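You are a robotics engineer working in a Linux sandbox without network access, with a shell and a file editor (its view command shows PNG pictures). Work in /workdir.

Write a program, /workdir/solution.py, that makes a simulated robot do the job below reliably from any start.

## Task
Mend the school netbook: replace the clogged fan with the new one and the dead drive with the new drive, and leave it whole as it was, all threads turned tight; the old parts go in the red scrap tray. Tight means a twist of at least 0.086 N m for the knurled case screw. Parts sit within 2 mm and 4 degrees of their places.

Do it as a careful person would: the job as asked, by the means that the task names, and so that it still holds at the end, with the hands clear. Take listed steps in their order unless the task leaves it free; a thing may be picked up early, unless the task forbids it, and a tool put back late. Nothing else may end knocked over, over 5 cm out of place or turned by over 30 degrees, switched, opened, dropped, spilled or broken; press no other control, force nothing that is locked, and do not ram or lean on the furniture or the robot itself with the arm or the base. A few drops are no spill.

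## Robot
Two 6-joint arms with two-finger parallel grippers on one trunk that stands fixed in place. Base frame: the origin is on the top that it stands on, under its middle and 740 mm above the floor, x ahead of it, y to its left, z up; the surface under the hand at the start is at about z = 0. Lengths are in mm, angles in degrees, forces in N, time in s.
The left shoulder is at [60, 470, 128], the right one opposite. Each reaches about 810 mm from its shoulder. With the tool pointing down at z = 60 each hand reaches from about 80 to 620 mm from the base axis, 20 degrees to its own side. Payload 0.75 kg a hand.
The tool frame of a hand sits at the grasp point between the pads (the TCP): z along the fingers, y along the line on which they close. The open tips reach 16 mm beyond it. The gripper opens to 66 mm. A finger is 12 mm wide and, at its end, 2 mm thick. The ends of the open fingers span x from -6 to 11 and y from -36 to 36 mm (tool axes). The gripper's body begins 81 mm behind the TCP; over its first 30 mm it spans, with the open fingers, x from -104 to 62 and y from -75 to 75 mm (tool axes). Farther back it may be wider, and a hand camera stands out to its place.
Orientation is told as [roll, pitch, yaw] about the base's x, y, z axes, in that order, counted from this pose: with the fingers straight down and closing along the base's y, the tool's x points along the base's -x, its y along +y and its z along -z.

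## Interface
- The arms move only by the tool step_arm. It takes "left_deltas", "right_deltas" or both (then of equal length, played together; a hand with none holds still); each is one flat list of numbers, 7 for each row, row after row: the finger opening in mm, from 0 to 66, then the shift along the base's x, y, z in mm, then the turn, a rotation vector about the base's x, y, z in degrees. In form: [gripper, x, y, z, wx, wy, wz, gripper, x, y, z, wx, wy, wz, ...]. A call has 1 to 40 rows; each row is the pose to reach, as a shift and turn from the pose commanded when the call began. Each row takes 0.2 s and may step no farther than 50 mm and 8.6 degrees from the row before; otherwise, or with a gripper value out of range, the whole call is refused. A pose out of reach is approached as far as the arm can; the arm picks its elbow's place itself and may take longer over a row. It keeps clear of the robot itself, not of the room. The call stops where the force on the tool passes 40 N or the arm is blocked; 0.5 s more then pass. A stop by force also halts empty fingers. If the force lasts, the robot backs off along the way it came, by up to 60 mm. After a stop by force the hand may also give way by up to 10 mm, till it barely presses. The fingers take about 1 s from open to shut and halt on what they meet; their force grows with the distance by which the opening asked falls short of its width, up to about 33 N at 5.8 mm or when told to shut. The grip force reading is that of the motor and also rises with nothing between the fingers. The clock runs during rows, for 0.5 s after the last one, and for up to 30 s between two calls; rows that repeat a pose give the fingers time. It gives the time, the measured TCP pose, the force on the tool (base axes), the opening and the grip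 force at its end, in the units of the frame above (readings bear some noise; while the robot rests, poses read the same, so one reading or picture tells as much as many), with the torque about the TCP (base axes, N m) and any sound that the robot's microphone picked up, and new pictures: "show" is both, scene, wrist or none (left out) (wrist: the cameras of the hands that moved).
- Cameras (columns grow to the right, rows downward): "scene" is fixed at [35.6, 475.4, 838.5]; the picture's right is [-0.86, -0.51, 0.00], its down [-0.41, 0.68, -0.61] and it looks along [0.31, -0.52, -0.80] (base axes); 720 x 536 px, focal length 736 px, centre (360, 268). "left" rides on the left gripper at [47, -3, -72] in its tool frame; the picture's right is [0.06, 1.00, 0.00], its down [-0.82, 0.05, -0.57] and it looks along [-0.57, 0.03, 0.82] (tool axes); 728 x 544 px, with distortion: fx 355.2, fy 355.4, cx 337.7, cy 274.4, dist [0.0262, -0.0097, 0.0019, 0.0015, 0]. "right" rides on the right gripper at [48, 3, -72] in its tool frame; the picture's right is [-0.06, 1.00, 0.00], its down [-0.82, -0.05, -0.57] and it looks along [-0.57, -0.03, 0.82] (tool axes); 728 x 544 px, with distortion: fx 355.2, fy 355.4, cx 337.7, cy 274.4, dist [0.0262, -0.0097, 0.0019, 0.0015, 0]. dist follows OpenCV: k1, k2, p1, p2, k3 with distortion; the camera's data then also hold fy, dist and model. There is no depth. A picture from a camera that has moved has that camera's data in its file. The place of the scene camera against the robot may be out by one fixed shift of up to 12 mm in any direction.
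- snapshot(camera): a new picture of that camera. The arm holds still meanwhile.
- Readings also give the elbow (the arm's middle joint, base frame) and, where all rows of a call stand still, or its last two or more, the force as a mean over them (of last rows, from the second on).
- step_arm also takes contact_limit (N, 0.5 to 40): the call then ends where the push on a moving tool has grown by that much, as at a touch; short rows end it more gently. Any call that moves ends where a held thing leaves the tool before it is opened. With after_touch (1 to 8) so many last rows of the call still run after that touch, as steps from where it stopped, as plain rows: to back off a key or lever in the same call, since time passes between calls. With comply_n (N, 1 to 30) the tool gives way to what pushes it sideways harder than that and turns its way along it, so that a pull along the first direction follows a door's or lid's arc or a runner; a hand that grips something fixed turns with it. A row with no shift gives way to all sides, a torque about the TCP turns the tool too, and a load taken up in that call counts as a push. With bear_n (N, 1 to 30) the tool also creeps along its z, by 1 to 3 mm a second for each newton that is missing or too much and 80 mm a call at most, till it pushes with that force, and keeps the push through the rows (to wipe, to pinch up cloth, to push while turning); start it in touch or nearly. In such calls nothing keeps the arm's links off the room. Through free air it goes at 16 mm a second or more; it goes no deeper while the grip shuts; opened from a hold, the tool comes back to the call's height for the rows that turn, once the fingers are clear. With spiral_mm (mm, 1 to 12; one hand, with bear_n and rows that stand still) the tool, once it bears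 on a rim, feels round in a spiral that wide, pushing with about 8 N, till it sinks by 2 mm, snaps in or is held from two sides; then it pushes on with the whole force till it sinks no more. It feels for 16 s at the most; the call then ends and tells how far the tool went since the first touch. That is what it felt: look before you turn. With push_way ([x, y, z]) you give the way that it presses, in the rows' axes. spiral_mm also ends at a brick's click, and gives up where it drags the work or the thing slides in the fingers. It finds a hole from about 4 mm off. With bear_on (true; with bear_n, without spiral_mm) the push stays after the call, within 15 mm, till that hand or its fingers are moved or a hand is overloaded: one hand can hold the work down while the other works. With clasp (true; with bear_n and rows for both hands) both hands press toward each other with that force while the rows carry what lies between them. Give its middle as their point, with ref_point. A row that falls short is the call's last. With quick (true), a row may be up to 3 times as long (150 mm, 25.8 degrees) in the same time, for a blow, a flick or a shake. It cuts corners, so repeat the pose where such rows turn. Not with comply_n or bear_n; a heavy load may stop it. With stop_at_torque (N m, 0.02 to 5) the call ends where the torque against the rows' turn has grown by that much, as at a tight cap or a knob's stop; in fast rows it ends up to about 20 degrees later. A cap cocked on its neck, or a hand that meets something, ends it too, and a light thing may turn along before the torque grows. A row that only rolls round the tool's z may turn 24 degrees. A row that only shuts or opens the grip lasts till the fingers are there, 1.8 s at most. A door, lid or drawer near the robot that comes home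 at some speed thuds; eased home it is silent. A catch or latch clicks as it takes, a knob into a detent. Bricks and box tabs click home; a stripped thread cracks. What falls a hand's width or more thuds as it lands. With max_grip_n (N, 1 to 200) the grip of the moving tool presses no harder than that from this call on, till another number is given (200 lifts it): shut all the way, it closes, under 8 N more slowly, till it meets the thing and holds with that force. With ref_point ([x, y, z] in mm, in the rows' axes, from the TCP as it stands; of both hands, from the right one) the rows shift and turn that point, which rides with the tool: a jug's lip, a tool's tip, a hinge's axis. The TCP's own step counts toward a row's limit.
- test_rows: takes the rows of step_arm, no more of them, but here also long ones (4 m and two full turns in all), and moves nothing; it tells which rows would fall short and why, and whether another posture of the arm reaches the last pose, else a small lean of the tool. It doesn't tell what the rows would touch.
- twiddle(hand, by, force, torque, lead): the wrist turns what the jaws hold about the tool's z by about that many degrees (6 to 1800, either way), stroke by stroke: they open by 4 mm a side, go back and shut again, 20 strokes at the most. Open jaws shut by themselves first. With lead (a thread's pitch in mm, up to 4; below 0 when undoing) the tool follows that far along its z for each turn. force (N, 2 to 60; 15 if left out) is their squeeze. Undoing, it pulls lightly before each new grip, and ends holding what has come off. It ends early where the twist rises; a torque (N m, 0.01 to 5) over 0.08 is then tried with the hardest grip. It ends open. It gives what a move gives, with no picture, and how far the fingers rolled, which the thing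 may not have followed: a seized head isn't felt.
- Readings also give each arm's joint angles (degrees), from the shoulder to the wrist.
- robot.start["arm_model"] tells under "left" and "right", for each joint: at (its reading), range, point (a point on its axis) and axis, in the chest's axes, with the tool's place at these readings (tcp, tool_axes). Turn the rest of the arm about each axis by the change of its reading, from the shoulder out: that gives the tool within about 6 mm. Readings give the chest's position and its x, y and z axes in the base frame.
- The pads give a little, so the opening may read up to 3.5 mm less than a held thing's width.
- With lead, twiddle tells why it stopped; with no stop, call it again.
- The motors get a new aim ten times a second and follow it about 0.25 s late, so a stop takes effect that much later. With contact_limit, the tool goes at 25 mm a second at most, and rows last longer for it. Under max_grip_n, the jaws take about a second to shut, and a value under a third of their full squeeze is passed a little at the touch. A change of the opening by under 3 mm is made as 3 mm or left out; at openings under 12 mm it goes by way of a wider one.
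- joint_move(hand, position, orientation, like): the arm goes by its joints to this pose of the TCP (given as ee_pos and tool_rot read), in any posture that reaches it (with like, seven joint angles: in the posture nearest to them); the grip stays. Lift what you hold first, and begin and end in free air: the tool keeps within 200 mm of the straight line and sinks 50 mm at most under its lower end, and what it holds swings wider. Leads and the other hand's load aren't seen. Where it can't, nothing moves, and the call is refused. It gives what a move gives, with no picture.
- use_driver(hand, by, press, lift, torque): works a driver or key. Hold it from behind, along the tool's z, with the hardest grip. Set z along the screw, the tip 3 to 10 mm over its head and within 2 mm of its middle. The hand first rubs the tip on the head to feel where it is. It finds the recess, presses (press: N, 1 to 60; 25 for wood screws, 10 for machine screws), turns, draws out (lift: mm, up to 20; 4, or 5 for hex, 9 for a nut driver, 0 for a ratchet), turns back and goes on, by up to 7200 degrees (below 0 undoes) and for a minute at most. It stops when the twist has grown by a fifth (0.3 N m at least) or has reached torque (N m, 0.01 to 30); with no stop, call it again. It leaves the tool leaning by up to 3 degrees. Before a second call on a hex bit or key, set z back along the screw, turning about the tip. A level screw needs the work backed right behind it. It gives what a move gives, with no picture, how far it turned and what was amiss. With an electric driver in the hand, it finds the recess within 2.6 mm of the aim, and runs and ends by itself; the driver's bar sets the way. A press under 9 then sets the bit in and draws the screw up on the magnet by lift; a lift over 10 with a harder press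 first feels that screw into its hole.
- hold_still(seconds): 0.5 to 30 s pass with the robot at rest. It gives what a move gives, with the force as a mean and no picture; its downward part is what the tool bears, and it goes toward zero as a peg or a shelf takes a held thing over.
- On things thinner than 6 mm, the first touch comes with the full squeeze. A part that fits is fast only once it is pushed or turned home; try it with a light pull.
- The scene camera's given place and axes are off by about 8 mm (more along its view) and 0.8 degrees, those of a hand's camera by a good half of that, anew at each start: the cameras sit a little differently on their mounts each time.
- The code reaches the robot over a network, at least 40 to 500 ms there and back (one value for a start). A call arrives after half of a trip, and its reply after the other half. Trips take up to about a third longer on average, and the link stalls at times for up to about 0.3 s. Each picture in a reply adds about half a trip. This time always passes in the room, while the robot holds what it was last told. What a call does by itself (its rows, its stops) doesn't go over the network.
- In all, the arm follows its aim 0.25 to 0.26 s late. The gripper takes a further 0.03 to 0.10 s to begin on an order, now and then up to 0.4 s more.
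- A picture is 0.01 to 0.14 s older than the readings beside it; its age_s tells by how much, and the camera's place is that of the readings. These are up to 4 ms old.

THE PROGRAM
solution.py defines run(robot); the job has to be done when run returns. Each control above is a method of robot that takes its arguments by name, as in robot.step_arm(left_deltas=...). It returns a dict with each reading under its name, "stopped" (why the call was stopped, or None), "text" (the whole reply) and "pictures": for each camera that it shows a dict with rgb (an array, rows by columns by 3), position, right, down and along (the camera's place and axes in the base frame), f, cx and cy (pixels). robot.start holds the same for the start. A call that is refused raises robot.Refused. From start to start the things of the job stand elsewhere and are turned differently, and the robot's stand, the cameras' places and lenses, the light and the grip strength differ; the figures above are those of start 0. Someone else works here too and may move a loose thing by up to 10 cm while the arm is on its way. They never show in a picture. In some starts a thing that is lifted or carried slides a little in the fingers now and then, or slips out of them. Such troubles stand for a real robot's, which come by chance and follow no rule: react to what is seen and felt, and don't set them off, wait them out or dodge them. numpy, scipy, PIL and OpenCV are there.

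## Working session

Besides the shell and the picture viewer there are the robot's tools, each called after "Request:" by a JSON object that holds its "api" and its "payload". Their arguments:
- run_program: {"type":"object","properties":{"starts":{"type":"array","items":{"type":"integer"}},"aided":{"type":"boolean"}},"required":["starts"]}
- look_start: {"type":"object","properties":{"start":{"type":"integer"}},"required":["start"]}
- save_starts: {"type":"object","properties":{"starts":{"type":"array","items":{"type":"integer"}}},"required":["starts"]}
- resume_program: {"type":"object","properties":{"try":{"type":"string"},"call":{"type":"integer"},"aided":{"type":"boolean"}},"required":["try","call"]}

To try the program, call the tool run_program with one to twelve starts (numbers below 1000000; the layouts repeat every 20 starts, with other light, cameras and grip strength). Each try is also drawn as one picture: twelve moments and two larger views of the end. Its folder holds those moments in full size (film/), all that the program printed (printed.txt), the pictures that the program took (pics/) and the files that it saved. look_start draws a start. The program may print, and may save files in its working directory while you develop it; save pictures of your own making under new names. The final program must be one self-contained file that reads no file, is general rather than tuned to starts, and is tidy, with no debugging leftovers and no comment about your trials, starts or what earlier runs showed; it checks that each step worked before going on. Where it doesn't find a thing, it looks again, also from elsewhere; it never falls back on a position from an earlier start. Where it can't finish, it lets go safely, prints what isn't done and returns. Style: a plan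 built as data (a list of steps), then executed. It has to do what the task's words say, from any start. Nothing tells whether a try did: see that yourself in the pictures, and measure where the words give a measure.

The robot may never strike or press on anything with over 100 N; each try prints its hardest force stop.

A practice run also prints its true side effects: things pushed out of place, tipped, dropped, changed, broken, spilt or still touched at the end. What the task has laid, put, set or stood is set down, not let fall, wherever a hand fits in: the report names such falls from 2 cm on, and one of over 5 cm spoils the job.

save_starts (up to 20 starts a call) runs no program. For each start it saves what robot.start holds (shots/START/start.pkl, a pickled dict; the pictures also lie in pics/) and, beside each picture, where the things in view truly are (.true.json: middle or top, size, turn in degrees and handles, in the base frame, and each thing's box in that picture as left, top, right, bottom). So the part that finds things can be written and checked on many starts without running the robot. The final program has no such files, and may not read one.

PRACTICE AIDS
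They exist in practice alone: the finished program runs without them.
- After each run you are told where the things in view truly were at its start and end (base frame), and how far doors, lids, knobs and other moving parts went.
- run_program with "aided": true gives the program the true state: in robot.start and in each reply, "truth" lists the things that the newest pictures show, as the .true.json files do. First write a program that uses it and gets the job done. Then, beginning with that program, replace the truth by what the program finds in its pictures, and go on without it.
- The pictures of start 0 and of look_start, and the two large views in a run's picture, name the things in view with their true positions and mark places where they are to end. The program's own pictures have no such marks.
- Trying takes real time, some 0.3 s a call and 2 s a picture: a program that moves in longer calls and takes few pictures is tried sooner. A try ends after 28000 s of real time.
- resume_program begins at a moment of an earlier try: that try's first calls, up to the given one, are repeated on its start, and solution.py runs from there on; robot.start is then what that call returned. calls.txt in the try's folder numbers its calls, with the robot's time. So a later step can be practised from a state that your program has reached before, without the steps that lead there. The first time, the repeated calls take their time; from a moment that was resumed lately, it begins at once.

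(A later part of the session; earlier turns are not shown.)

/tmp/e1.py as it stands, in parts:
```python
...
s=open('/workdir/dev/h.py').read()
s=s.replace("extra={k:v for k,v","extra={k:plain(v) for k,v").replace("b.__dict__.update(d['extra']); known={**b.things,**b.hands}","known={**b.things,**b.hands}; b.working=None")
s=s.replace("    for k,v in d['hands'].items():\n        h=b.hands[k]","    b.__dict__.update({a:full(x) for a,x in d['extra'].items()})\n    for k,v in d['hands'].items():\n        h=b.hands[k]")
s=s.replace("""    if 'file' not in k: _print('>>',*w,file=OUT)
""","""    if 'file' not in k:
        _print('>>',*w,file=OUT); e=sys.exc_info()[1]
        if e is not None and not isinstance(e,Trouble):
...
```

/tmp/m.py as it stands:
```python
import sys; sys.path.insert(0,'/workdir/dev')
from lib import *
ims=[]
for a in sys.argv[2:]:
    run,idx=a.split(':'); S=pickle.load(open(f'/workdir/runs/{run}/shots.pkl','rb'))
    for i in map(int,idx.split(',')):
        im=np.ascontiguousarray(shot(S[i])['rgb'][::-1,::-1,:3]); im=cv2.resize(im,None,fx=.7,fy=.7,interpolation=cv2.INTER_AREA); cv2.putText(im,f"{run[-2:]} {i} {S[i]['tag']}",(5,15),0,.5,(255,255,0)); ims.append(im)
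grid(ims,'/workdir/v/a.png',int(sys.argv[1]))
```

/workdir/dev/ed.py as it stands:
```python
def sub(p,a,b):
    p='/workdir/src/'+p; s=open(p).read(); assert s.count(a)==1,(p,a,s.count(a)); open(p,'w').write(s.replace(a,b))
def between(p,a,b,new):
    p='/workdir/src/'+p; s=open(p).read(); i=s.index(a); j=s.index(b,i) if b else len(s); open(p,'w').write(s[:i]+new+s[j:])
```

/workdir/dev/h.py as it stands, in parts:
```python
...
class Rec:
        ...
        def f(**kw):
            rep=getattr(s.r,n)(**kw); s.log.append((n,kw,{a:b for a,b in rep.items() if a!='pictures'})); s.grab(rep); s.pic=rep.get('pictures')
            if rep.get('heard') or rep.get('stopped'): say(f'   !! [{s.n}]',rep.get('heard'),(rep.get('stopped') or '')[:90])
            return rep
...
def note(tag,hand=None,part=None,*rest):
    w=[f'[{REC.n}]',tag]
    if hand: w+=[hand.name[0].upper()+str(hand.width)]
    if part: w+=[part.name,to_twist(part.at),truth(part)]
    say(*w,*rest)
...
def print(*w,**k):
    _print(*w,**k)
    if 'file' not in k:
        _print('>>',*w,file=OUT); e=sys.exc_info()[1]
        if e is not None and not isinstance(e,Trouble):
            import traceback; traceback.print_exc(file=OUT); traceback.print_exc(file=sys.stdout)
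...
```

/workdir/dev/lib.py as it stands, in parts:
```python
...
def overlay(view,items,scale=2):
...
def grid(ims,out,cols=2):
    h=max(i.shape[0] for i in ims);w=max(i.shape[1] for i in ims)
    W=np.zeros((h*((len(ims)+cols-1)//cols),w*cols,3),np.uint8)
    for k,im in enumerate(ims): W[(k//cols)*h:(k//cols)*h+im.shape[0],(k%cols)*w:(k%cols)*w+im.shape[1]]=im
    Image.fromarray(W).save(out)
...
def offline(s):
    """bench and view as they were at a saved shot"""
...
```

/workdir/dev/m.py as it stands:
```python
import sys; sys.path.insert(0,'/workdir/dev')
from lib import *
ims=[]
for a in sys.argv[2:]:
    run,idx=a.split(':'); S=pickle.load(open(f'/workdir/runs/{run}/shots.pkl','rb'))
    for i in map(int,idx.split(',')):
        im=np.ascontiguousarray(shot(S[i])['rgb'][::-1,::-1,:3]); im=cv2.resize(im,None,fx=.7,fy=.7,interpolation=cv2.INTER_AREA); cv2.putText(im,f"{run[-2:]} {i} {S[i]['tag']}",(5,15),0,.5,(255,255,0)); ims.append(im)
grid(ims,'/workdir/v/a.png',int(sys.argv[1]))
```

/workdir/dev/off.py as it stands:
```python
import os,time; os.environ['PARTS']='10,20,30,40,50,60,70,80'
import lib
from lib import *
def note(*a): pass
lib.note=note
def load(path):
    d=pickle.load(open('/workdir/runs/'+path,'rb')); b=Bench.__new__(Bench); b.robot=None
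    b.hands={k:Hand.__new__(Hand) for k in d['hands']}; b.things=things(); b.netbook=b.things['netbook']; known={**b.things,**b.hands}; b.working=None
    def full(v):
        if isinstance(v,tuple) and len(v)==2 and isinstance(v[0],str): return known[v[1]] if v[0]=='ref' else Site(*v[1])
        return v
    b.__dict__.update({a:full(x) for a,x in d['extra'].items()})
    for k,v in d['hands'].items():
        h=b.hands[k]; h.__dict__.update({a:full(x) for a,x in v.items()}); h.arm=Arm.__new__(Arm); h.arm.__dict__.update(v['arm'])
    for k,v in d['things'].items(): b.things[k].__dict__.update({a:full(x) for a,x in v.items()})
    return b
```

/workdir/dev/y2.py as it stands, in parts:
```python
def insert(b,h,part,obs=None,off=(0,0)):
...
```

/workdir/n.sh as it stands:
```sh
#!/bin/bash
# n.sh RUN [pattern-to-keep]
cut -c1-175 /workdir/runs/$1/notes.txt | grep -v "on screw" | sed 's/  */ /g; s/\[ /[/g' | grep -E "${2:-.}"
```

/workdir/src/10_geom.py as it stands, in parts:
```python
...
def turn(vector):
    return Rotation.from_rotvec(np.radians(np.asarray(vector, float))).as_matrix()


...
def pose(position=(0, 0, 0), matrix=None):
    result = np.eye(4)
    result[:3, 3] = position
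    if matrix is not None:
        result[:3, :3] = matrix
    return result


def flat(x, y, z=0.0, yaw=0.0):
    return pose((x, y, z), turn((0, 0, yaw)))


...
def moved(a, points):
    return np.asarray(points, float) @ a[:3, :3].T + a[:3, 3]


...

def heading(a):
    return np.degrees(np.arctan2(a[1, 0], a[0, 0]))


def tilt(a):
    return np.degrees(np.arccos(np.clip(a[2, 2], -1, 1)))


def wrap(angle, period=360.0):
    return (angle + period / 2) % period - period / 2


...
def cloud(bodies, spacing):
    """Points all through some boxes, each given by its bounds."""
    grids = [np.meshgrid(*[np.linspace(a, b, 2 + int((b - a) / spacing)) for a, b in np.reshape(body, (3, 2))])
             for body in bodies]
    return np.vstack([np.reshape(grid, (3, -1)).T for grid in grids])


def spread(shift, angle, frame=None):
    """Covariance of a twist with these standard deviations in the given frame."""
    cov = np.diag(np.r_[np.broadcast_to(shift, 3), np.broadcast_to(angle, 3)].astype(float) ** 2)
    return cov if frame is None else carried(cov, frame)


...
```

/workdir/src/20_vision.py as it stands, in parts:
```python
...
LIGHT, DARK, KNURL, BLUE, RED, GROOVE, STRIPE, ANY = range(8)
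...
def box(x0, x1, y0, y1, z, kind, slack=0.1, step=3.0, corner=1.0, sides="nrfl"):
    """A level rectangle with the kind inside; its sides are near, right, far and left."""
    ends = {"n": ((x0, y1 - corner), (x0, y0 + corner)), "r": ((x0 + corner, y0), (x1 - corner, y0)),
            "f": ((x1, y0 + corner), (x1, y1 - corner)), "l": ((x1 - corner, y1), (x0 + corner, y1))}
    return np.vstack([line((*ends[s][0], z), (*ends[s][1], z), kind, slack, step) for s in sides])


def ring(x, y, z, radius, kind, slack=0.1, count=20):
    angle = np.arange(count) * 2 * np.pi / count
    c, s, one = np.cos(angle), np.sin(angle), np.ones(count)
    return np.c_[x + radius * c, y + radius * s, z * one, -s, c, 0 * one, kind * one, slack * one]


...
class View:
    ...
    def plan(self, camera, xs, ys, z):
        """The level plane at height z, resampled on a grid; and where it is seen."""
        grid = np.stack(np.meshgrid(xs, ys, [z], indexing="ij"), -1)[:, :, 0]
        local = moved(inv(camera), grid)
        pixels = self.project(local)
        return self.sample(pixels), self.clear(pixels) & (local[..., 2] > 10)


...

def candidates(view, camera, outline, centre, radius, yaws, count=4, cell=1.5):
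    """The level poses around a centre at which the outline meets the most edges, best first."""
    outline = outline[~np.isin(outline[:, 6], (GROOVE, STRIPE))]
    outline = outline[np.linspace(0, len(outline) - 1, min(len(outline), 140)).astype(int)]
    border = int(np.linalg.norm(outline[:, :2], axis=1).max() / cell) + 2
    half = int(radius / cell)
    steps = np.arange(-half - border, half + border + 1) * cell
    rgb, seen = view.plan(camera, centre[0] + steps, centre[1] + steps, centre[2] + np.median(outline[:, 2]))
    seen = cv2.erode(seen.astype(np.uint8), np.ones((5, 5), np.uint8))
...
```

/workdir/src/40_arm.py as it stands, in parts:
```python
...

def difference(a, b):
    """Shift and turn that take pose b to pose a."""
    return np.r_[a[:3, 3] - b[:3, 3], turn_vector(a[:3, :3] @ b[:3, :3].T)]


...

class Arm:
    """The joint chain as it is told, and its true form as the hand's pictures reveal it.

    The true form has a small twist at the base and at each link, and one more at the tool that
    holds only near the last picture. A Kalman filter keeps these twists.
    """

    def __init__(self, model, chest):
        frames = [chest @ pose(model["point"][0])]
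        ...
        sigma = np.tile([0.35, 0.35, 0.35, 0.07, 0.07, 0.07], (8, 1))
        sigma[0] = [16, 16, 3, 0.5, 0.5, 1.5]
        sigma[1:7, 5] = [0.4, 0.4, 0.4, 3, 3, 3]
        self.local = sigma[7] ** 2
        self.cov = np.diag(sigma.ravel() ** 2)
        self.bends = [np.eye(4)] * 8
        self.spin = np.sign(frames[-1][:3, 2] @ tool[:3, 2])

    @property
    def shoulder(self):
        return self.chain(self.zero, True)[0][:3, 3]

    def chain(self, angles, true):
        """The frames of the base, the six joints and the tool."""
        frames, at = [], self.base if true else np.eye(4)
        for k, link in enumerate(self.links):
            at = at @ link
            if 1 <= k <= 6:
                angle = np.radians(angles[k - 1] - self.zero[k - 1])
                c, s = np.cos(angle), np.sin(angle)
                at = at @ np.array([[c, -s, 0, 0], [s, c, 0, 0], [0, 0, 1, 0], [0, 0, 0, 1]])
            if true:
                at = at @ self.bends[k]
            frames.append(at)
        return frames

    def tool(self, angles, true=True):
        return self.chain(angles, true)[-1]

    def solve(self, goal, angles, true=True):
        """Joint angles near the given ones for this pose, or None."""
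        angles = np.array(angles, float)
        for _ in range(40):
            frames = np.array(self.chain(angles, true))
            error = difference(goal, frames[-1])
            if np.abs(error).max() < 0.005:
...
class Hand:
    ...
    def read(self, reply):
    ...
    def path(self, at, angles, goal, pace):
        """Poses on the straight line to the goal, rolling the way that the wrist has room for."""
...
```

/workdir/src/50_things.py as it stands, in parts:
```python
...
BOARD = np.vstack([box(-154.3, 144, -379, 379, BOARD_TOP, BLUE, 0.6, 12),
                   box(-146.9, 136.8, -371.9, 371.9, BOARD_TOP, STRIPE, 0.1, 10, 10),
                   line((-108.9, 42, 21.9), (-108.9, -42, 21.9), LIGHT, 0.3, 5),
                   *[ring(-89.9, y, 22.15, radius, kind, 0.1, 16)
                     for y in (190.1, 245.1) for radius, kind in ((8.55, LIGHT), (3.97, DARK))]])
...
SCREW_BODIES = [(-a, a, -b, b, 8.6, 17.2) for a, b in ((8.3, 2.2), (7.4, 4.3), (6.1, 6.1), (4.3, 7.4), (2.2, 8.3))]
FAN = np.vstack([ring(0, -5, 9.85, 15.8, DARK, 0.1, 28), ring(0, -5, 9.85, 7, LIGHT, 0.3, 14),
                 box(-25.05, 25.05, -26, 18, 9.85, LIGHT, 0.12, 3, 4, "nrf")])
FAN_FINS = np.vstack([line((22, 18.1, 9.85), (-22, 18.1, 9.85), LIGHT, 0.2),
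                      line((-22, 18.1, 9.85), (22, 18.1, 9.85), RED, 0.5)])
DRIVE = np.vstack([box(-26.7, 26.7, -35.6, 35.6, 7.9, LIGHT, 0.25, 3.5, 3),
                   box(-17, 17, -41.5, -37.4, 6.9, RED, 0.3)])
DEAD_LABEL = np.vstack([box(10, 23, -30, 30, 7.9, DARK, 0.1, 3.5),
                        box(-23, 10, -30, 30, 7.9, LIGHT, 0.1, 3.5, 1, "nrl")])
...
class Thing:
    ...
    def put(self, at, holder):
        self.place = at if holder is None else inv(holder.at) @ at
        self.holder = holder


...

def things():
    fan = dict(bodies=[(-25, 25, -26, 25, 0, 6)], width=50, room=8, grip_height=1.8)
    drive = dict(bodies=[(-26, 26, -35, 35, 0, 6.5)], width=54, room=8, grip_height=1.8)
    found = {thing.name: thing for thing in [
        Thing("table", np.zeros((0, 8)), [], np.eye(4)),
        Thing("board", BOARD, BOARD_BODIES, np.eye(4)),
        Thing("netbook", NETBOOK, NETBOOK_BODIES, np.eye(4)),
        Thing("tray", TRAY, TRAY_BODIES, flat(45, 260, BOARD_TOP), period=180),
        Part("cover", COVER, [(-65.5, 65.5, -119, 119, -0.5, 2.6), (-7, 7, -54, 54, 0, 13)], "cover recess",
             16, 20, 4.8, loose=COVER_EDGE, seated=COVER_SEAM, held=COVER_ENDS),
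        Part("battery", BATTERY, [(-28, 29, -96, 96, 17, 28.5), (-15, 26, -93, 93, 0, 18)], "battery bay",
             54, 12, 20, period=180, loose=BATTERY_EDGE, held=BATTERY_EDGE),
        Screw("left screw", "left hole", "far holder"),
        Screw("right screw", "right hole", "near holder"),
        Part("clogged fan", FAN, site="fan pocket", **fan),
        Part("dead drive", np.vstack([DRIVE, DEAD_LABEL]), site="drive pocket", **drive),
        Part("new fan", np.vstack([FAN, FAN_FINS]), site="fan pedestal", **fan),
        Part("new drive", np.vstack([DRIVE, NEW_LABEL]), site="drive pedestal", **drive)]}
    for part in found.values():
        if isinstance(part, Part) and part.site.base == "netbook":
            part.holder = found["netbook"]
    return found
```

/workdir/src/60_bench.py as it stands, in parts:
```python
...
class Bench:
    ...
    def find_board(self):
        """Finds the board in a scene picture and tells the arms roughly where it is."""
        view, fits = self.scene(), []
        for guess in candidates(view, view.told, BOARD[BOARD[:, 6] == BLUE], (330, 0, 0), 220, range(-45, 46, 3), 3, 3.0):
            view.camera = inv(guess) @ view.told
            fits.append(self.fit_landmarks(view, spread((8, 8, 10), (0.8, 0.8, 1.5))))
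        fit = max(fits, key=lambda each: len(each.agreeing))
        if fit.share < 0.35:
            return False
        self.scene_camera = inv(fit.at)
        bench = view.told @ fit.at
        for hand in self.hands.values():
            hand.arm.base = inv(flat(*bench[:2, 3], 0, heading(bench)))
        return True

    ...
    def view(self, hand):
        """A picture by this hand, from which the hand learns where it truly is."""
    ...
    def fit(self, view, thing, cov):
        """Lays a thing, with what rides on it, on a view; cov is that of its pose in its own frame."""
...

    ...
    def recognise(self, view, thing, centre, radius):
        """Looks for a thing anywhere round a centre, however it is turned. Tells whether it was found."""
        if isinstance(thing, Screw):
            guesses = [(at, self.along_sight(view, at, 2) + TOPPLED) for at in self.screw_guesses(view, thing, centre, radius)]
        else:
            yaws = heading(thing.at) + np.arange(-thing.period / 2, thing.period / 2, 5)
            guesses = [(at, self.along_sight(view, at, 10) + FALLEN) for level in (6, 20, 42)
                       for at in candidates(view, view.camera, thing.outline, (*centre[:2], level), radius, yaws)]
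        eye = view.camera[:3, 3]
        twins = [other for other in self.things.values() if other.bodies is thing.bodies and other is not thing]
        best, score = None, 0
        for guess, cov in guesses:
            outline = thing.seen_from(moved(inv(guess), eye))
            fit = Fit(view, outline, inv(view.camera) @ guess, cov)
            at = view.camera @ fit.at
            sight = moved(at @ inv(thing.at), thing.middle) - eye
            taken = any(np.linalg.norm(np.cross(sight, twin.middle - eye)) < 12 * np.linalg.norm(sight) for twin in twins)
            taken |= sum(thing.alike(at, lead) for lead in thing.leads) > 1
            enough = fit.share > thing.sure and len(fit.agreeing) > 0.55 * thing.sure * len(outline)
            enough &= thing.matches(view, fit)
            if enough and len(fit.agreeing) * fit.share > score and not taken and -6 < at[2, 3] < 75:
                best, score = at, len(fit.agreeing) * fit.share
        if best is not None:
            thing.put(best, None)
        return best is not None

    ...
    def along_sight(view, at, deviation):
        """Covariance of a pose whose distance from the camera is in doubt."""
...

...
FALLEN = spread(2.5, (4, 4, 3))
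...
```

```bash
cd /workdir && ./n.sh 034_start28 | cut -c1-200 | sed -n 6,14p; python3 - <<'E'
import pickle
for run in ('034_start28',):
  L=pickle.load(open(f'/workdir/runs/{run}/log.pkl','rb'))
  print([(i,t['tilt'],t['foot_top_z'],r.get('right_ft_force')) for i,(n,k,r) in enumerate(L) for t in r.get('truth',[]) if 'battery' in t['name'] and n=='step_arm'][-24:-6])
E
```

```text
[764] in hand R53.6 battery [61.3 -3.6 55.9 -1.2 0.6 0.1] T[61,-3,71]y0t1 126 126 126 133 [0.0 -0.0 0.0 -0.0 0.0 -0.0]
 !! [792] snap 
 drag -17.9/-9 -17.7/-8 -16.7/-8 -14.8/-7 -13.7/-4 -12.6/-3 -9.9/-4 -8.0/-5 -7.3/-2 -6.5/0 -4.8/-0 -3.7/-1 -3.1/1 -1.3/-1
[792] down R53.6 battery [62.6 1.1 31.8 0.4 -0.3 0.1] T[62,1,47]y0t0 [-0.8 0.3 0.2 -0.4 0.3 0.2]
 drag -4.4/1 -4.2/3
[804] touch R0.0 [-0.7 -0.1 -2.2 -0.1 0.1 0.2]
[809] let go R66.0 battery [61.8 0.8 31.6 -0.0 0.0 0.3] T[62,1,47]y0t0 True [0.0 -0.6 -0.4 -0.0 0.0 0.0]
== 17 check the work call 809 t=1205.8
[813] check battery [62.2 0.8 31.6 0.0 -0.3 0.2] T[62,1,47]y0t0 True [0.4 -0.6 -0.4 0.0 -0.3 -0.1]
[(46, 1, [32.0, 66.0], [-0.1, -2.4, 10.9]), (47, 0, [32.0, 62.0], [2.0, -0.1, 12.0]), (48, 0, [32.0, 62.0], [2.6, 1.0, -3.9]), (49, 0, [32.0, 62.0], [-0.6, -0.5, -2.4]), (50, 0, [32.0, 62.0], [-2.4, -3.0, -4.3]), (52, 0, [32.0, 62.0], [13.1, 15.7, 0.7]), (53, 0, [32.0, 62.0], [10.5, 12.5, 0.2]), (55, 0, [32.0, 62.0], [-8.7, -9.6, -0.1]), (56, 0, [32.0, 62.0], [-6.5, -7.4, 0.5]), (57, 0, [32.0, 62.0], [-2.6, -4.7, -0.9]), (58, 0, [32.0, 62.0], [1.3, 1.2, 6.1]), (59, 0, [32.0, 62.0], [2.3, 0.9, 8.8]), (60, 0, [32.0, 62.0], [-3.0, 1.1, 16.2]), (61, 0, [32.0, 62.0], [-4.4, -4.2, -2.8]), (62, 0, [32.0, 62.0], [9.0, 8.9, -0.1]), (63, 0, [32.0, 62.0], [6.5, 8.2, -1.1]), (65, 0, [32.0, 62.0], [7.1, 7.8, -1.2]), (66, 0, [32.0, 62.0], [5.7, 5.7, 1.3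])]
```

```bash
cd /workdir && cat > dev/t22.py <<'E'
from off import *
import glob,re
TN={'cover':'service cover','battery':'long-life battery'}
def cases(pats):
  for pat in pats:
    for run in sorted(glob.glob(f'runs/{pat}*')):
        if not os.path.exists(run+'/log.pkl'): continue
        txt=open(run+'/notes.txt').read().split('\n'); L=None
        for j,l in enumerate(txt):
            m=re.match(r'DROP (\D+) \[',l) or re.match(r'>> .*: the (\D+) slipped',l)
            if not m or 'screw' in m.group(1): continue
            name=m.group(1).strip()
            if L is None: L=pickle.load(open(run+'/log.pkl','rb')); S=pickle.load(open(run+'/shots.pkl','rb'))
            n0=max(int(x) for ll in txt[:j] for x in re.findall(r'^\s*(?:!! )?\[(\d+)\]',ll))
            nxt=[int(re.match(r'\[(\d+)\]',ll).group(1)) for ll in txt[j:] if re.match(r'\[\d+\] gripped',ll)]
            n1=nxt[0] if nxt else 10**6
            idx=[i for i,s in enumerate(S) if n0<int(s['tag'])<n1 and s['holders'][name] is None][:9]
            if not idx: continue
            off=int(S[0]['tag'])-[i for i,x in enumerate(L) if x[0]=='snapshot' and x[1]['camera']!='scene'][0]
            B=[t for n,k,r in L for t in r.get('truth',[]) if t['name']=='blue work board'][0]; o=np.array([B['centre'][0]+5,B['centre'][1],0])
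            T=[t for i in idx for t in L[int(S[i]['tag'])-off][2].get('truth',[]) if t['name']==TN.get(name,name)]
            if not T: continue
            t=T[0]; yield dict(run=run,name=name,idx=idx,S=S,centre=np.array(t['centre'])-o,yaw=t['yaw']+90,tilt=t['tilt'],ft=t['foot_top_z'],ok=bool(nxt))
if __name__=='__main__':
    for c in cases(sys.argv[1:]): print(c['run'][5:],c['name'],c['centre'].astype(int),int(c['yaw']),'t',c['tilt'],c['idx'][0],len(c['idx']),'' if c['ok'] else 'FAIL')
E
python3 dev/t22.py 026 028 029 030 031
```

```text
026_start11 new drive [  55 -268   23] -1 t 10 83 4 
028_start0 battery [-147 -130   27] 15 t 0 11 6 
028_start0 cover [ -55 -180   46] 0 t 13 58 7 
028_start0 clogged fan [ 12 167  31] 180 t 146 73 9 FAIL
028_start1 battery [-210 -156   20] 13 t 54 11 9 FAIL
028_start2 battery [-223 -125   15] 23 t 0 11 6 
028_start2 cover [ -41 -103   57] 0 t 0 58 6 
028_start2 clogged fan [-1 97 53] 0 t 5 72 9 
028_start2 new fan [ -3 -18  49] -1 t 0 188 6 
028_start2 dead drive [-23 -24  43] 2 t 4 216 7 
028_start2 new drive [   2 -157   38] -6 t 32 231 9 FAIL
028_start3 battery [ 30 -13  65] 2 t 0 11 6 
028_start3 cover [-35 -74  57] 0 t 0 58 7 
028_start3 clogged fan [-21  59  44] 1 t 7 73 7 
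028_start3 new fan [ -1 -34  49] 0 t 0 88 6 
028_start3 dead drive [-7 47 50] -5 t 0 130 7 
028_start3 dead drive [-3 64 51] -4 t 1 138 7 
028_start3 new drive [-14 -67  48] -3 t 11 153 6 
028_start3 cover [ -57 -194   43] 0 t 12 166 8 
028_start3 battery [-134  -88   27] 194 t 0 195 9 FAIL
028_start4 battery [ 25 -15  65] 2 t 0 11 6 
028_start4 cover [ -62 -219   40] 0 t 11 58 7 
028_start4 clogged fan [  7 121  55] 0 t 0 73 9 FAIL
028_start5 battery [-226 -126   15] 19 t 0 11 6 
028_start5 cover [-26 -14  57] 0 t 0 58 9 
028_start5 clogged fan [ 28 160  34] 0 t 15 98 8 
028_start5 new fan [-19  32  46] -1 t 9 114 6 
028_start5 dead drive [ 1 51 51] 0 t 0 128 7 
028_start5 new drive [-25 -43  43] 0 t 4 143 6 
028_start5 cover [ -70 -266   19] 0 t 0 156 6 
028_start5 battery [ 21 -23  70] 180 t 54 183 9 FAIL
028_start6 battery [-218 -124   15] 22 t 0 11 6 
028_start6 cover [-37 -59  57] 0 t 0 58 7 
028_start6 clogged fan [-5 92 52] 0 t 0 73 9 
028_start6 new fan [  3 -33  51] 1 t 4 90 6 
028_start6 dead drive [-10  10  48] -2 t 9 104 7 
028_start6 new drive [   6 -162   37] -10 t 30 119 9 FAIL
028_start7 battery [ 11 -25  65] 3 t 0 11 6 
031_start21 dead drive [-15  -3  46] 0 t 9 72 7 
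031_start23 clogged fan [ 40 203  31] 0 t 23 58 9 FAIL
031_start29 battery [-234 -127   15] 23 t 0 134 6 
```

```bash
cd /workdir && python3 dev/m.py 4 028_start0:73,74 028_start1:11,12 028_start2:231,232 028_start4:73,74 028_start5:183,184 028_start3:195,196
```

```text
(no output)
```

View /workdir/v/a.png

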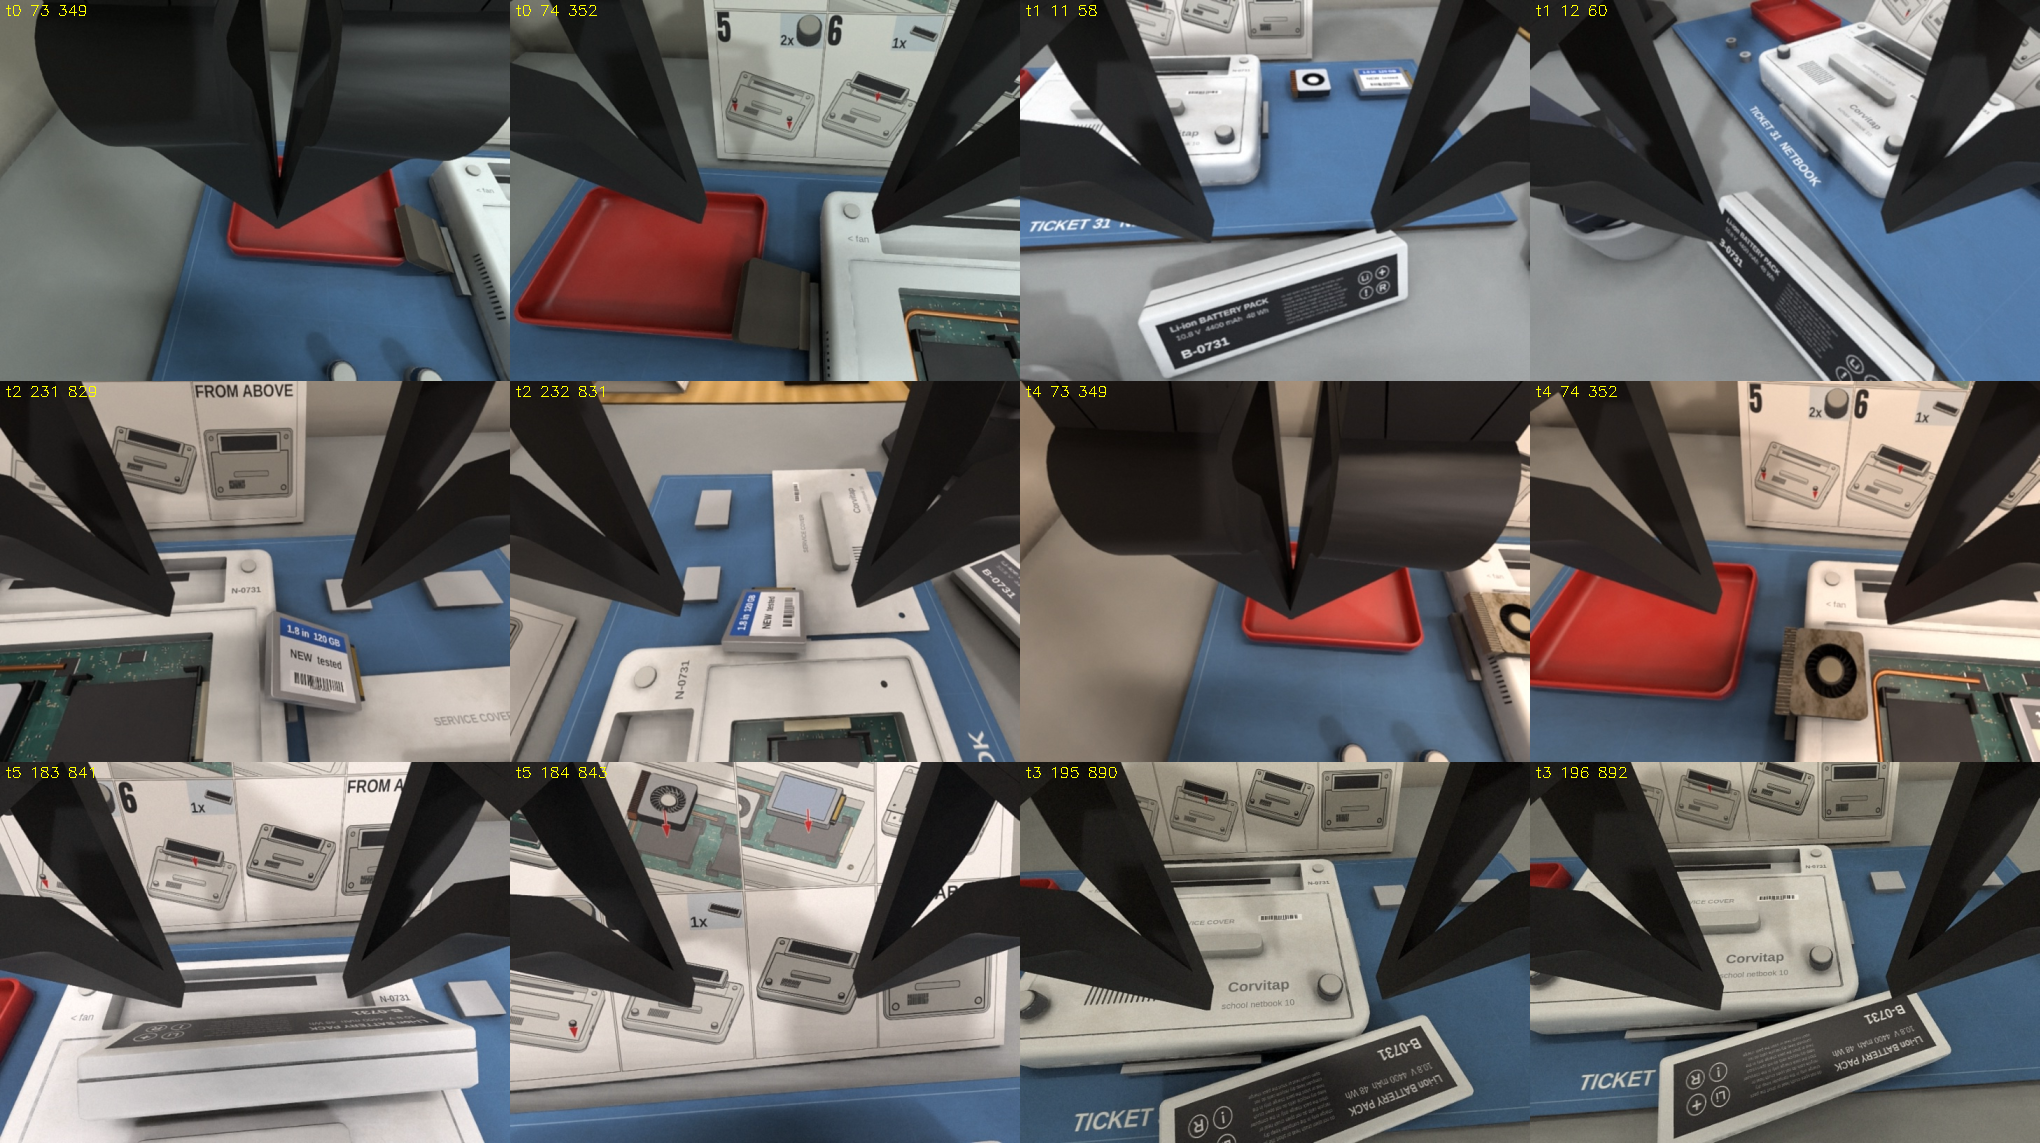

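```bash
cd /workdir
grep -h MOVED runs/02[4-9]*/notes.txt runs/03*/notes.txt | cut -c1-120 | head; sed -n '/\[88[0-9]\]/,$p' runs/028_start3/notes.txt | grep -v drag | cut -c1-150 | head -20; cat > dev/t23.py <<'E'
from t22 import *
import time, multiprocessing as mp
def one(c):
    out=[]; S=c['S']; t0=time.time(); last=S[c['idx'][0]]['things'][c['name']]
    for i in c['idx'][:4]:
        s=S[i]
        if s['width']<40: continue
        b,v=offline(s); t=b.things[c['name']]; t.put(last,None); t.astray=True
        if c['name']=='battery' and abs(wrap(c['yaw']))>90: t.put(flat(*last[:3,3],180),None)
        if b.recognise(v,t,t.middle,115):
            mid=moved(t.at,{'battery':(0,0,15),'cover':(0,0,7)}.get(c['name'],(0,-3*('drive' in c['name']),4.5)))
            e=np.linalg.norm(mid-c['centre']); ok=e<6 and abs(tilt(t.at)-c['tilt'])<6 and abs(wrap(heading(t.at)-c['yaw']))<10
            out.append(('+' if ok else f'X{e:.0f}t{tilt(t.at):.0f}')+f"{getattr(lib,'LAST',0):.2f}"[1:])
        else: out.append('-'+f"{getattr(lib,'LAST',0):.2f}"[1:])
    return f"{c['run'][5:].replace('start','')} {c['name']} t{c['tilt']} "+' '.join(out)+f" {time.time()-t0:.0f}s"
if __name__=='__main__':
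    C=list(cases(sys.argv[1].split(',')))
    if len(sys.argv)>2: C=[c for c in C if eval(sys.argv[2])]
    for c in C: c['S']={i:c['S'][i] for i in c['idx']}
    with mp.Pool(2) as p: R=p.map(one,C,1)
    for r in R:
        if 'X' in r or '-' in r: print(r)
    print(sum(r.count('+') for r in R),'found',sum(r.count('X') for r in R),'false',sum(r.count('-') for r in R),'missed')
E
OMP_NUM_THREADS=1 timeout 550 python3 dev/t23.py 026,028,031
```

```text
   MOVED [310] new fan [410.0, -245.0, 25.0] -90.0 -> [413.0, -245.0, 32.0] -90.0 26
   MOVED [341] new fan [414.0, -245.0, 25.0] -82.0 -> [420.0, -244.0, 35.0] -88.0 49
   MOVED [344] new fan [420.0, -243.0, 32.0] -90.0 -> [417.0, -243.0, 25.0] -90.0 0
   MOVED [634] new fan [411.0, -244.0, 35.0] -90.0 -> [342.0, -63.0, 49.0] -91.0 0
   MOVED [825] new drive [410.0, -349.0, 33.0] -90.0 -> [347.0, -202.0, 38.0] -96.0 32
   MOVED [406] new fan [411.0, -245.0, 34.0] -90.0 -> [344.0, -79.0, 49.0] -90.0 0
   MOVED [496] new fan [343.0, -80.0, 49.0] -90.0 -> [336.0, -73.0, 49.0] -89.0 2
   MOVED [498] new fan [335.0, -73.0, 49.0] -89.0 -> [326.0, -73.0, 49.0] -89.0 0
   MOVED [669] new drive [410.0, -351.0, 34.0] -90.0 -> [331.0, -112.0, 48.0] -93.0 11
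   MOVED [476] new fan [409.0, -245.0, 36.0] -90.0 -> [326.0, -13.0, 46.0] -91.0 9
[884] lifted R53.7 battery [-228.0 -123.6    9.3   -0.3    0.1   19.9] T[-228,-124,24]y200t0 [-0.2  0.3 -0.5  0.3 -0.2  0.1]
[885] in hand R53.7 battery [-227.8 -123.5    9.6   -0.1    0.1   19.8] T[-228,-124,25]y200t0 128 128 129 [-0.1  0.1  0.2  0.2  0.0 -0.0]
DROP battery [-110.0  -77.1   74.9]
>> put the battery in: dropped on purpose
[890] found R65.6 battery [-134.1  -87.9   11.8   -0.1   -0.0   13.5] T[-134,-88,27]y194t0
[892]   sighted R65.6 battery [-134.0  -88.0   11.7    0.0   -0.2   13.5] T[-134,-88,27]y194t0
[894]   sighted R65.6 battery [-133.9  -88.0   12.2   -0.4   -0.1 -166.5] T[-134,-88,27]y194t0
   !! [909] None stopped in row 2 (right hand): the force on the tool passed its limit at 40 N (the reading
   !! [912] None stopped in row 3 (right hand): the force on the tool passed its limit at 52 N (the reading
>> put the battery in: the fingers don't get round the battery
   !! [922] None stopped in row 2 (right hand): the force on the tool passed its limit at 40 N (the reading
   !! [925] None stopped in row 3 (right hand): the force on the tool passed its limit at 51 N (the reading
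>> put the battery in: the fingers don't get round the battery
   !! [935] None stopped in row 2 (right hand): the force on the tool passed its limit at 40 N (the reading
   !! [938] None stopped in row 3 (right hand): the force on the tool passed its limit at 45 N (the reading
>> put the battery in: the fingers don't get round the battery
   !! [951] None stopped in row 2 (right hand): the force on the tool passed its limit at 42 N (the reading
   !! [954] None stopped in row 3 (right hand): the force on the tool passed its limit at 55 N (the reading
>> put the battery in: the fingers don't get round the battery
   !! [965] None stopped in row 2 (right hand): the force on the tool passed its limit at 40 N (the reading
028_0 cover t13 -.00 +.00 -.00 X12t10.00 8s
028_0 clogged fan t146 -.00 -.00 -.00 3s
028_1 battery t54 -.00 -.00 -.00 X97t0.00 4s
028_2 cover t0 +.00 -.00 +.00 6s
028_2 clogged fan t5 -.00 X6t1.00 +.00 3s
028_2 new drive t32 -.00 -.00 -.00 X12t3.00 5s
028_3 cover t0 -.00 +.00 -.00 +.00 8s
028_3 cover t12 -.00 X9t10.00 -.00 +.00 8s
028_4 battery t0 +.00 +.00 +.00 X13t1.00 4s
028_4 cover t11 X8t9.00 X9t9.00 X9t8.00 X20t11.00 8s
028_4 clogged fan t0 -.00 -.00 -.00 3s
028_5 cover t0 -.00 -.00 -.00 +.00 7s
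028_5 clogged fan t15 +.00 +.00 X11t6.00 3s
028_5 battery t54 X117t8.00 X111t7.00 X102t1.00 -.00 4s
028_6 cover t0 -.00 +.00 -.00 +.00 7s
028_6 clogged fan t0 -.00 -.00 -.00 3s
028_6 new drive t30 -.00 -.00 -.00 X2t5.00 5s
028_7 battery t0 +.00 X82t14.00 +.00 +.00 4s
031_23 clogged fan t23 -.00 -.00 X2t6.00 3s
98 found 17 false 34 missed
```

```bash
cd /workdir && cat > /tmp/e.py <<'E'
import sys; sys.path.insert(0,'/workdir/dev')
from ed import *
between('20_vision.py','def candidates(',None,'''def candidates(view, camera, outline, centre, radius, lies, count=5, cell=2.0):
    """The poses around a centre, each turned as one of the lies, at which the outline meets the most edges."""
    outline = outline[~np.isin(outline[:, 6], (GROOVE, STRIPE))]
    outline = outline[np.linspace(0, len(outline) - 1, min(len(outline), 110)).astype(int)]
    top = np.array([0, 0, np.median(outline[:, 2])])
    sight = centre + top - camera[:3, 3]
    flatten = np.array([[1, 0, -sight[0] / sight[2]], [0, 1, -sight[1] / sight[2]]])
    shapes = [((outline[:, :3] - top) @ (flatten @ lie).T / cell, outline[:, 3:6] @ (flatten @ lie).T) for lie in lies]
    border, half = int(np.abs([points for points, _ in shapes]).max()) + 2, int(radius / cell)
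    steps = np.arange(-half - border, half + border + 1) * cell
    rgb, seen = view.plan(camera, centre[0] + steps, centre[1] + steps, centre[2] + top[2])
    seen = cv2.erode(seen.astype(np.uint8), np.ones((5, 5), np.uint8))
    red, green, blue = cv2.GaussianBlur(rgb, (0, 0), 1.0).transpose(2, 0, 1)
    grey = (red + green + blue) / 3
    slopes = {}
    for kind, channel in ((LIGHT, grey), (DARK, -grey), (ANY, grey), (BLUE, blue - red), (RED, red - green)):
        slope = np.array(np.gradient(channel)) / (grey + 25)
        slopes[kind] = slope * seen / (np.hypot(*slope) + 0.04)
    size, found = 2 * half + 1, []
    for lie, (points, tangents) in zip(lies, shapes):
        score = np.zeros((size, size), np.float32)
        tangents = tangents / (np.linalg.norm(tangents, axis=1, keepdims=True) + 1e-9)
        for (i, j), (tx, ty), kind in zip(border + np.rint(points).astype(int), tangents.tolist(), outline[:, 6]):
            along_x, along_y = slopes[int(kind)][:, i:i + size, j:j + size]
            response = tx * along_y - ty * along_x
            score += np.abs(response) - 0.2 if kind == ANY else response
        for _ in range(2):
            i, j = np.unravel_index(np.argmax(score), score.shape)
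            found.append((-score[i, j], pose(centre + top + ((i - half) * cell, (j - half) * cell, 0), lie) @ pose(-top)))
            score[max(i - 6, 0):i + 7, max(j - 6, 0):j + 7] = -np.inf
    best = []
    for _, at in sorted(found, key=itemgetter(0)):
        if len(best) < count and all(np.abs(difference(at, other)).max() > 12 for other in best):
            best.append(at)
    return best
''')
s=open('/workdir/src/40_arm.py').read(); i=s.index('def difference('); j=s.index('class Arm:'); blk=s[i:j]; open('/workdir/src/40_arm.py','w').write(s[:i]+s[j:])
sub('10_geom.py','def heading(a):',blk+'def heading(a):')
sub('60_bench.py','''        for guess in candidates(view, view.told, BOARD[BOARD[:, 6] == BLUE], (330, 0, 0), 220, range(-45, 46, 3), 3, 3.0):
''','''        lies = [turn((0, 0, yaw)) for yaw in range(-45, 46, 3)]
        for guess in candidates(view, view.told, BOARD[BOARD[:, 6] == BLUE], (330, 0, 0), 220, lies, 4, 3.0):
''')
sub('60_bench.py','''            yaws = heading(thing.at) + np.arange(-thing.period / 2, thing.period / 2, 5)
            guesses = [(at, self.along_sight(view, at, 10) + FALLEN) for level in (6, 20, 42)
                       for at in candidates(view, view.camera, thing.outline, (*centre[:2], level), radius, yaws)]
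''','''            guesses = [(at, self.along_sight(view, at, 10) + thing.fallen) for level in (6, 24, 44)
                       for at in candidates(view, view.camera, thing.outline, (*centre[:2], level), radius, thing.lies)]
''')
sub('60_bench.py','''                best, score = at, len(fit.agreeing) * fit.share
''','''                best, score = at, len(fit.agreeing) * fit.share
                note("LAST", fit)
''')
sub('50_things.py','''    @property
    def outline(self):''','''    @property
    def size(self):
        return np.ptp(cloud(self.bodies, np.inf), axis=0)

    @property
    def lies(self):
        """The ways to lie: level and turned any way, or turned a little and with one side propped up."""
        slopes = [np.eye(3)[axis] * np.degrees(np.arcsin(np.clip(rise / self.size[1 - axis], -0.8, 0.8)))
                  for axis in (0, 1) for rise in (-42, -20, 20, 42)]
        ways = [(yaw, (0, 0, 0)) for yaw in range(-self.period // 2, self.period // 2, 5)]
        ways += itertools.product(range(-30, 31, 6), slopes)
        return [turn((0, 0, heading(self.at) + yaw)) @ turn(slope) for yaw, slope in ways]

    @property
    def fallen(self):
        """Covariance of the pose about one of the lies."""
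        return spread(2.5, (*(400 / self.size[1::-1]), 3), pose((0, 0, self.size[2])))

    @property
    def outline(self):''')
between('50_things.py','FAN = np.vstack','FAN_FINS','''FAN = np.vstack([ring(0, -5, 9.85, 15.8, DARK, 0.1, 28), ring(0, -5, 9.85, 7, LIGHT, 0.3, 14)])
FAN_EDGE = box(-25.05, 25.05, -26, 18, 9.85, LIGHT, 0.12, 3, 4, "nrf")
''')
between('50_things.py','DRIVE = np.vstack','DEAD_LABEL','''DRIVE = box(-17, 17, -41.5, -37.4, 6.9, RED, 0.3)
DRIVE_EDGE = box(-26.7, 26.7, -35.6, 35.6, 7.9, LIGHT, 0.25, 3.5, 3)
''')
between('50_things.py','def things():','    found = {','''def looks(edge):
    """A part's edge is lighter than its pocket or its pedestal, but not than all that it may come to lie on."""
    loose = edge.copy()
    loose[:, 6] = ANY
    return dict(loose=loose, seated=edge, held=edge)


def things():
    fan = dict(bodies=[(-25, 25, -26, 25, 0, 6)], width=50, room=8, grip_height=1.8, **looks(FAN_EDGE))
    drive = dict(bodies=[(-26, 26, -35, 35, 0, 6.5)], width=54, room=8, grip_height=1.8, **looks(DRIVE_EDGE))
''')
sub('50_things.py','''        if isinstance(part, Part) and part.site.base == "netbook":
            part.holder = found["netbook"]
''','''        if isinstance(part, Part):
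            part.holder = found[part.site.base]
''')
E
python3 /tmp/e.py; cat > /tmp/p.py <<'E'
s=open('/workdir/dev/t23.py').read()
s=s.replace("def one(c):","def note(tag,*a):\n    if tag=='LAST': lib.LAST=a[0].share; lib.LASTFIT=a[0]\nlib.note=note\ndef one(c):").replace("b,v=offline(s);","lib.LAST=0; b,v=offline(s);").replace("ok=e<6","ok=e<(12 if c['name']=='cover' else 7)")
open('/workdir/dev/t23.py','w').write(s)
E
python3 /tmp/p.py; OMP_NUM_THREADS=1 timeout 570 python3 dev/t23.py 026,028,031
```

```text
028_0 cover t13 -.00 +.00 X16t10.76 +.83 5s
028_0 clogged fan t146 -.00 -.00 -.00 2s
028_1 battery t54 +.92 X23t55.82 -.00 X104t65.72 4s
028_2 cover t0 +.90 -.00 X1t0.74 4s
028_2 new drive t32 +.89 X8t30.72 +.80 X3t21.99 4s
028_3 battery t0 X12t10.91 X10t8.87 +.99 +.96 4s
028_3 cover t0 +.98 +.96 -.00 +.97 5s
028_3 cover t12 -.00 +.84 -.00 +.90 6s
028_4 battery t0 X9t8.88 X105t12.89 +.99 +.94 4s
028_4 cover t11 -.00 X21t7.71 +.99 -.00 6s
028_5 cover t0 -.00 -.00 -.00 +.94 6s
028_5 clogged fan t15 +.00 +.96 X1t26.84 2s
028_5 battery t54 X115t8.94 X71t16.87 X54t17.83 X99t54.88 4s
028_6 cover t0 -.00 +.98 -.00 +.96 6s
028_6 dead drive t9 -.00 +.00 +.99 3s
116 found 16 false 17 missed
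```

```bash
cd /workdir && cat > dev/v3.py <<'E'
from t23 import *
ims=[]
for a in sys.argv[1:]:
    run,name,ks=a.split(':'); c=[c for c in cases([run]) if c['name'].replace(' ','')==name.rstrip('2')][-1 if name.endswith('2') else 0]
    S=c['S']; last=S[c['idx'][0]]['things'][c['name']]
    for k in map(int,ks.split(',')):
        s=S[c['idx'][k]]; b,v=offline(s); t=b.things[c['name']]; t.put(last,None); lib.LASTFIT=None
        ok=b.recognise(v,t,t.middle,115); f=lib.LASTFIT
        im=overlay(v,[(t.outline,f.at,f.agreeing)] if ok else [],1)
        ims.append(np.ascontiguousarray(cv2.resize(im,None,fx=.7,fy=.7,interpolation=cv2.INTER_AREA)[::-1,::-1]))
grid(ims,'v/a.png',4)
E
python3 dev/v3.py 028_start5:battery2:0,1,2,3 028_start3:battery:0,1 028_start4:battery:1 028_start5:cover:0,1,2 028_start4:cover:0,1
```

```text
(no output)
```

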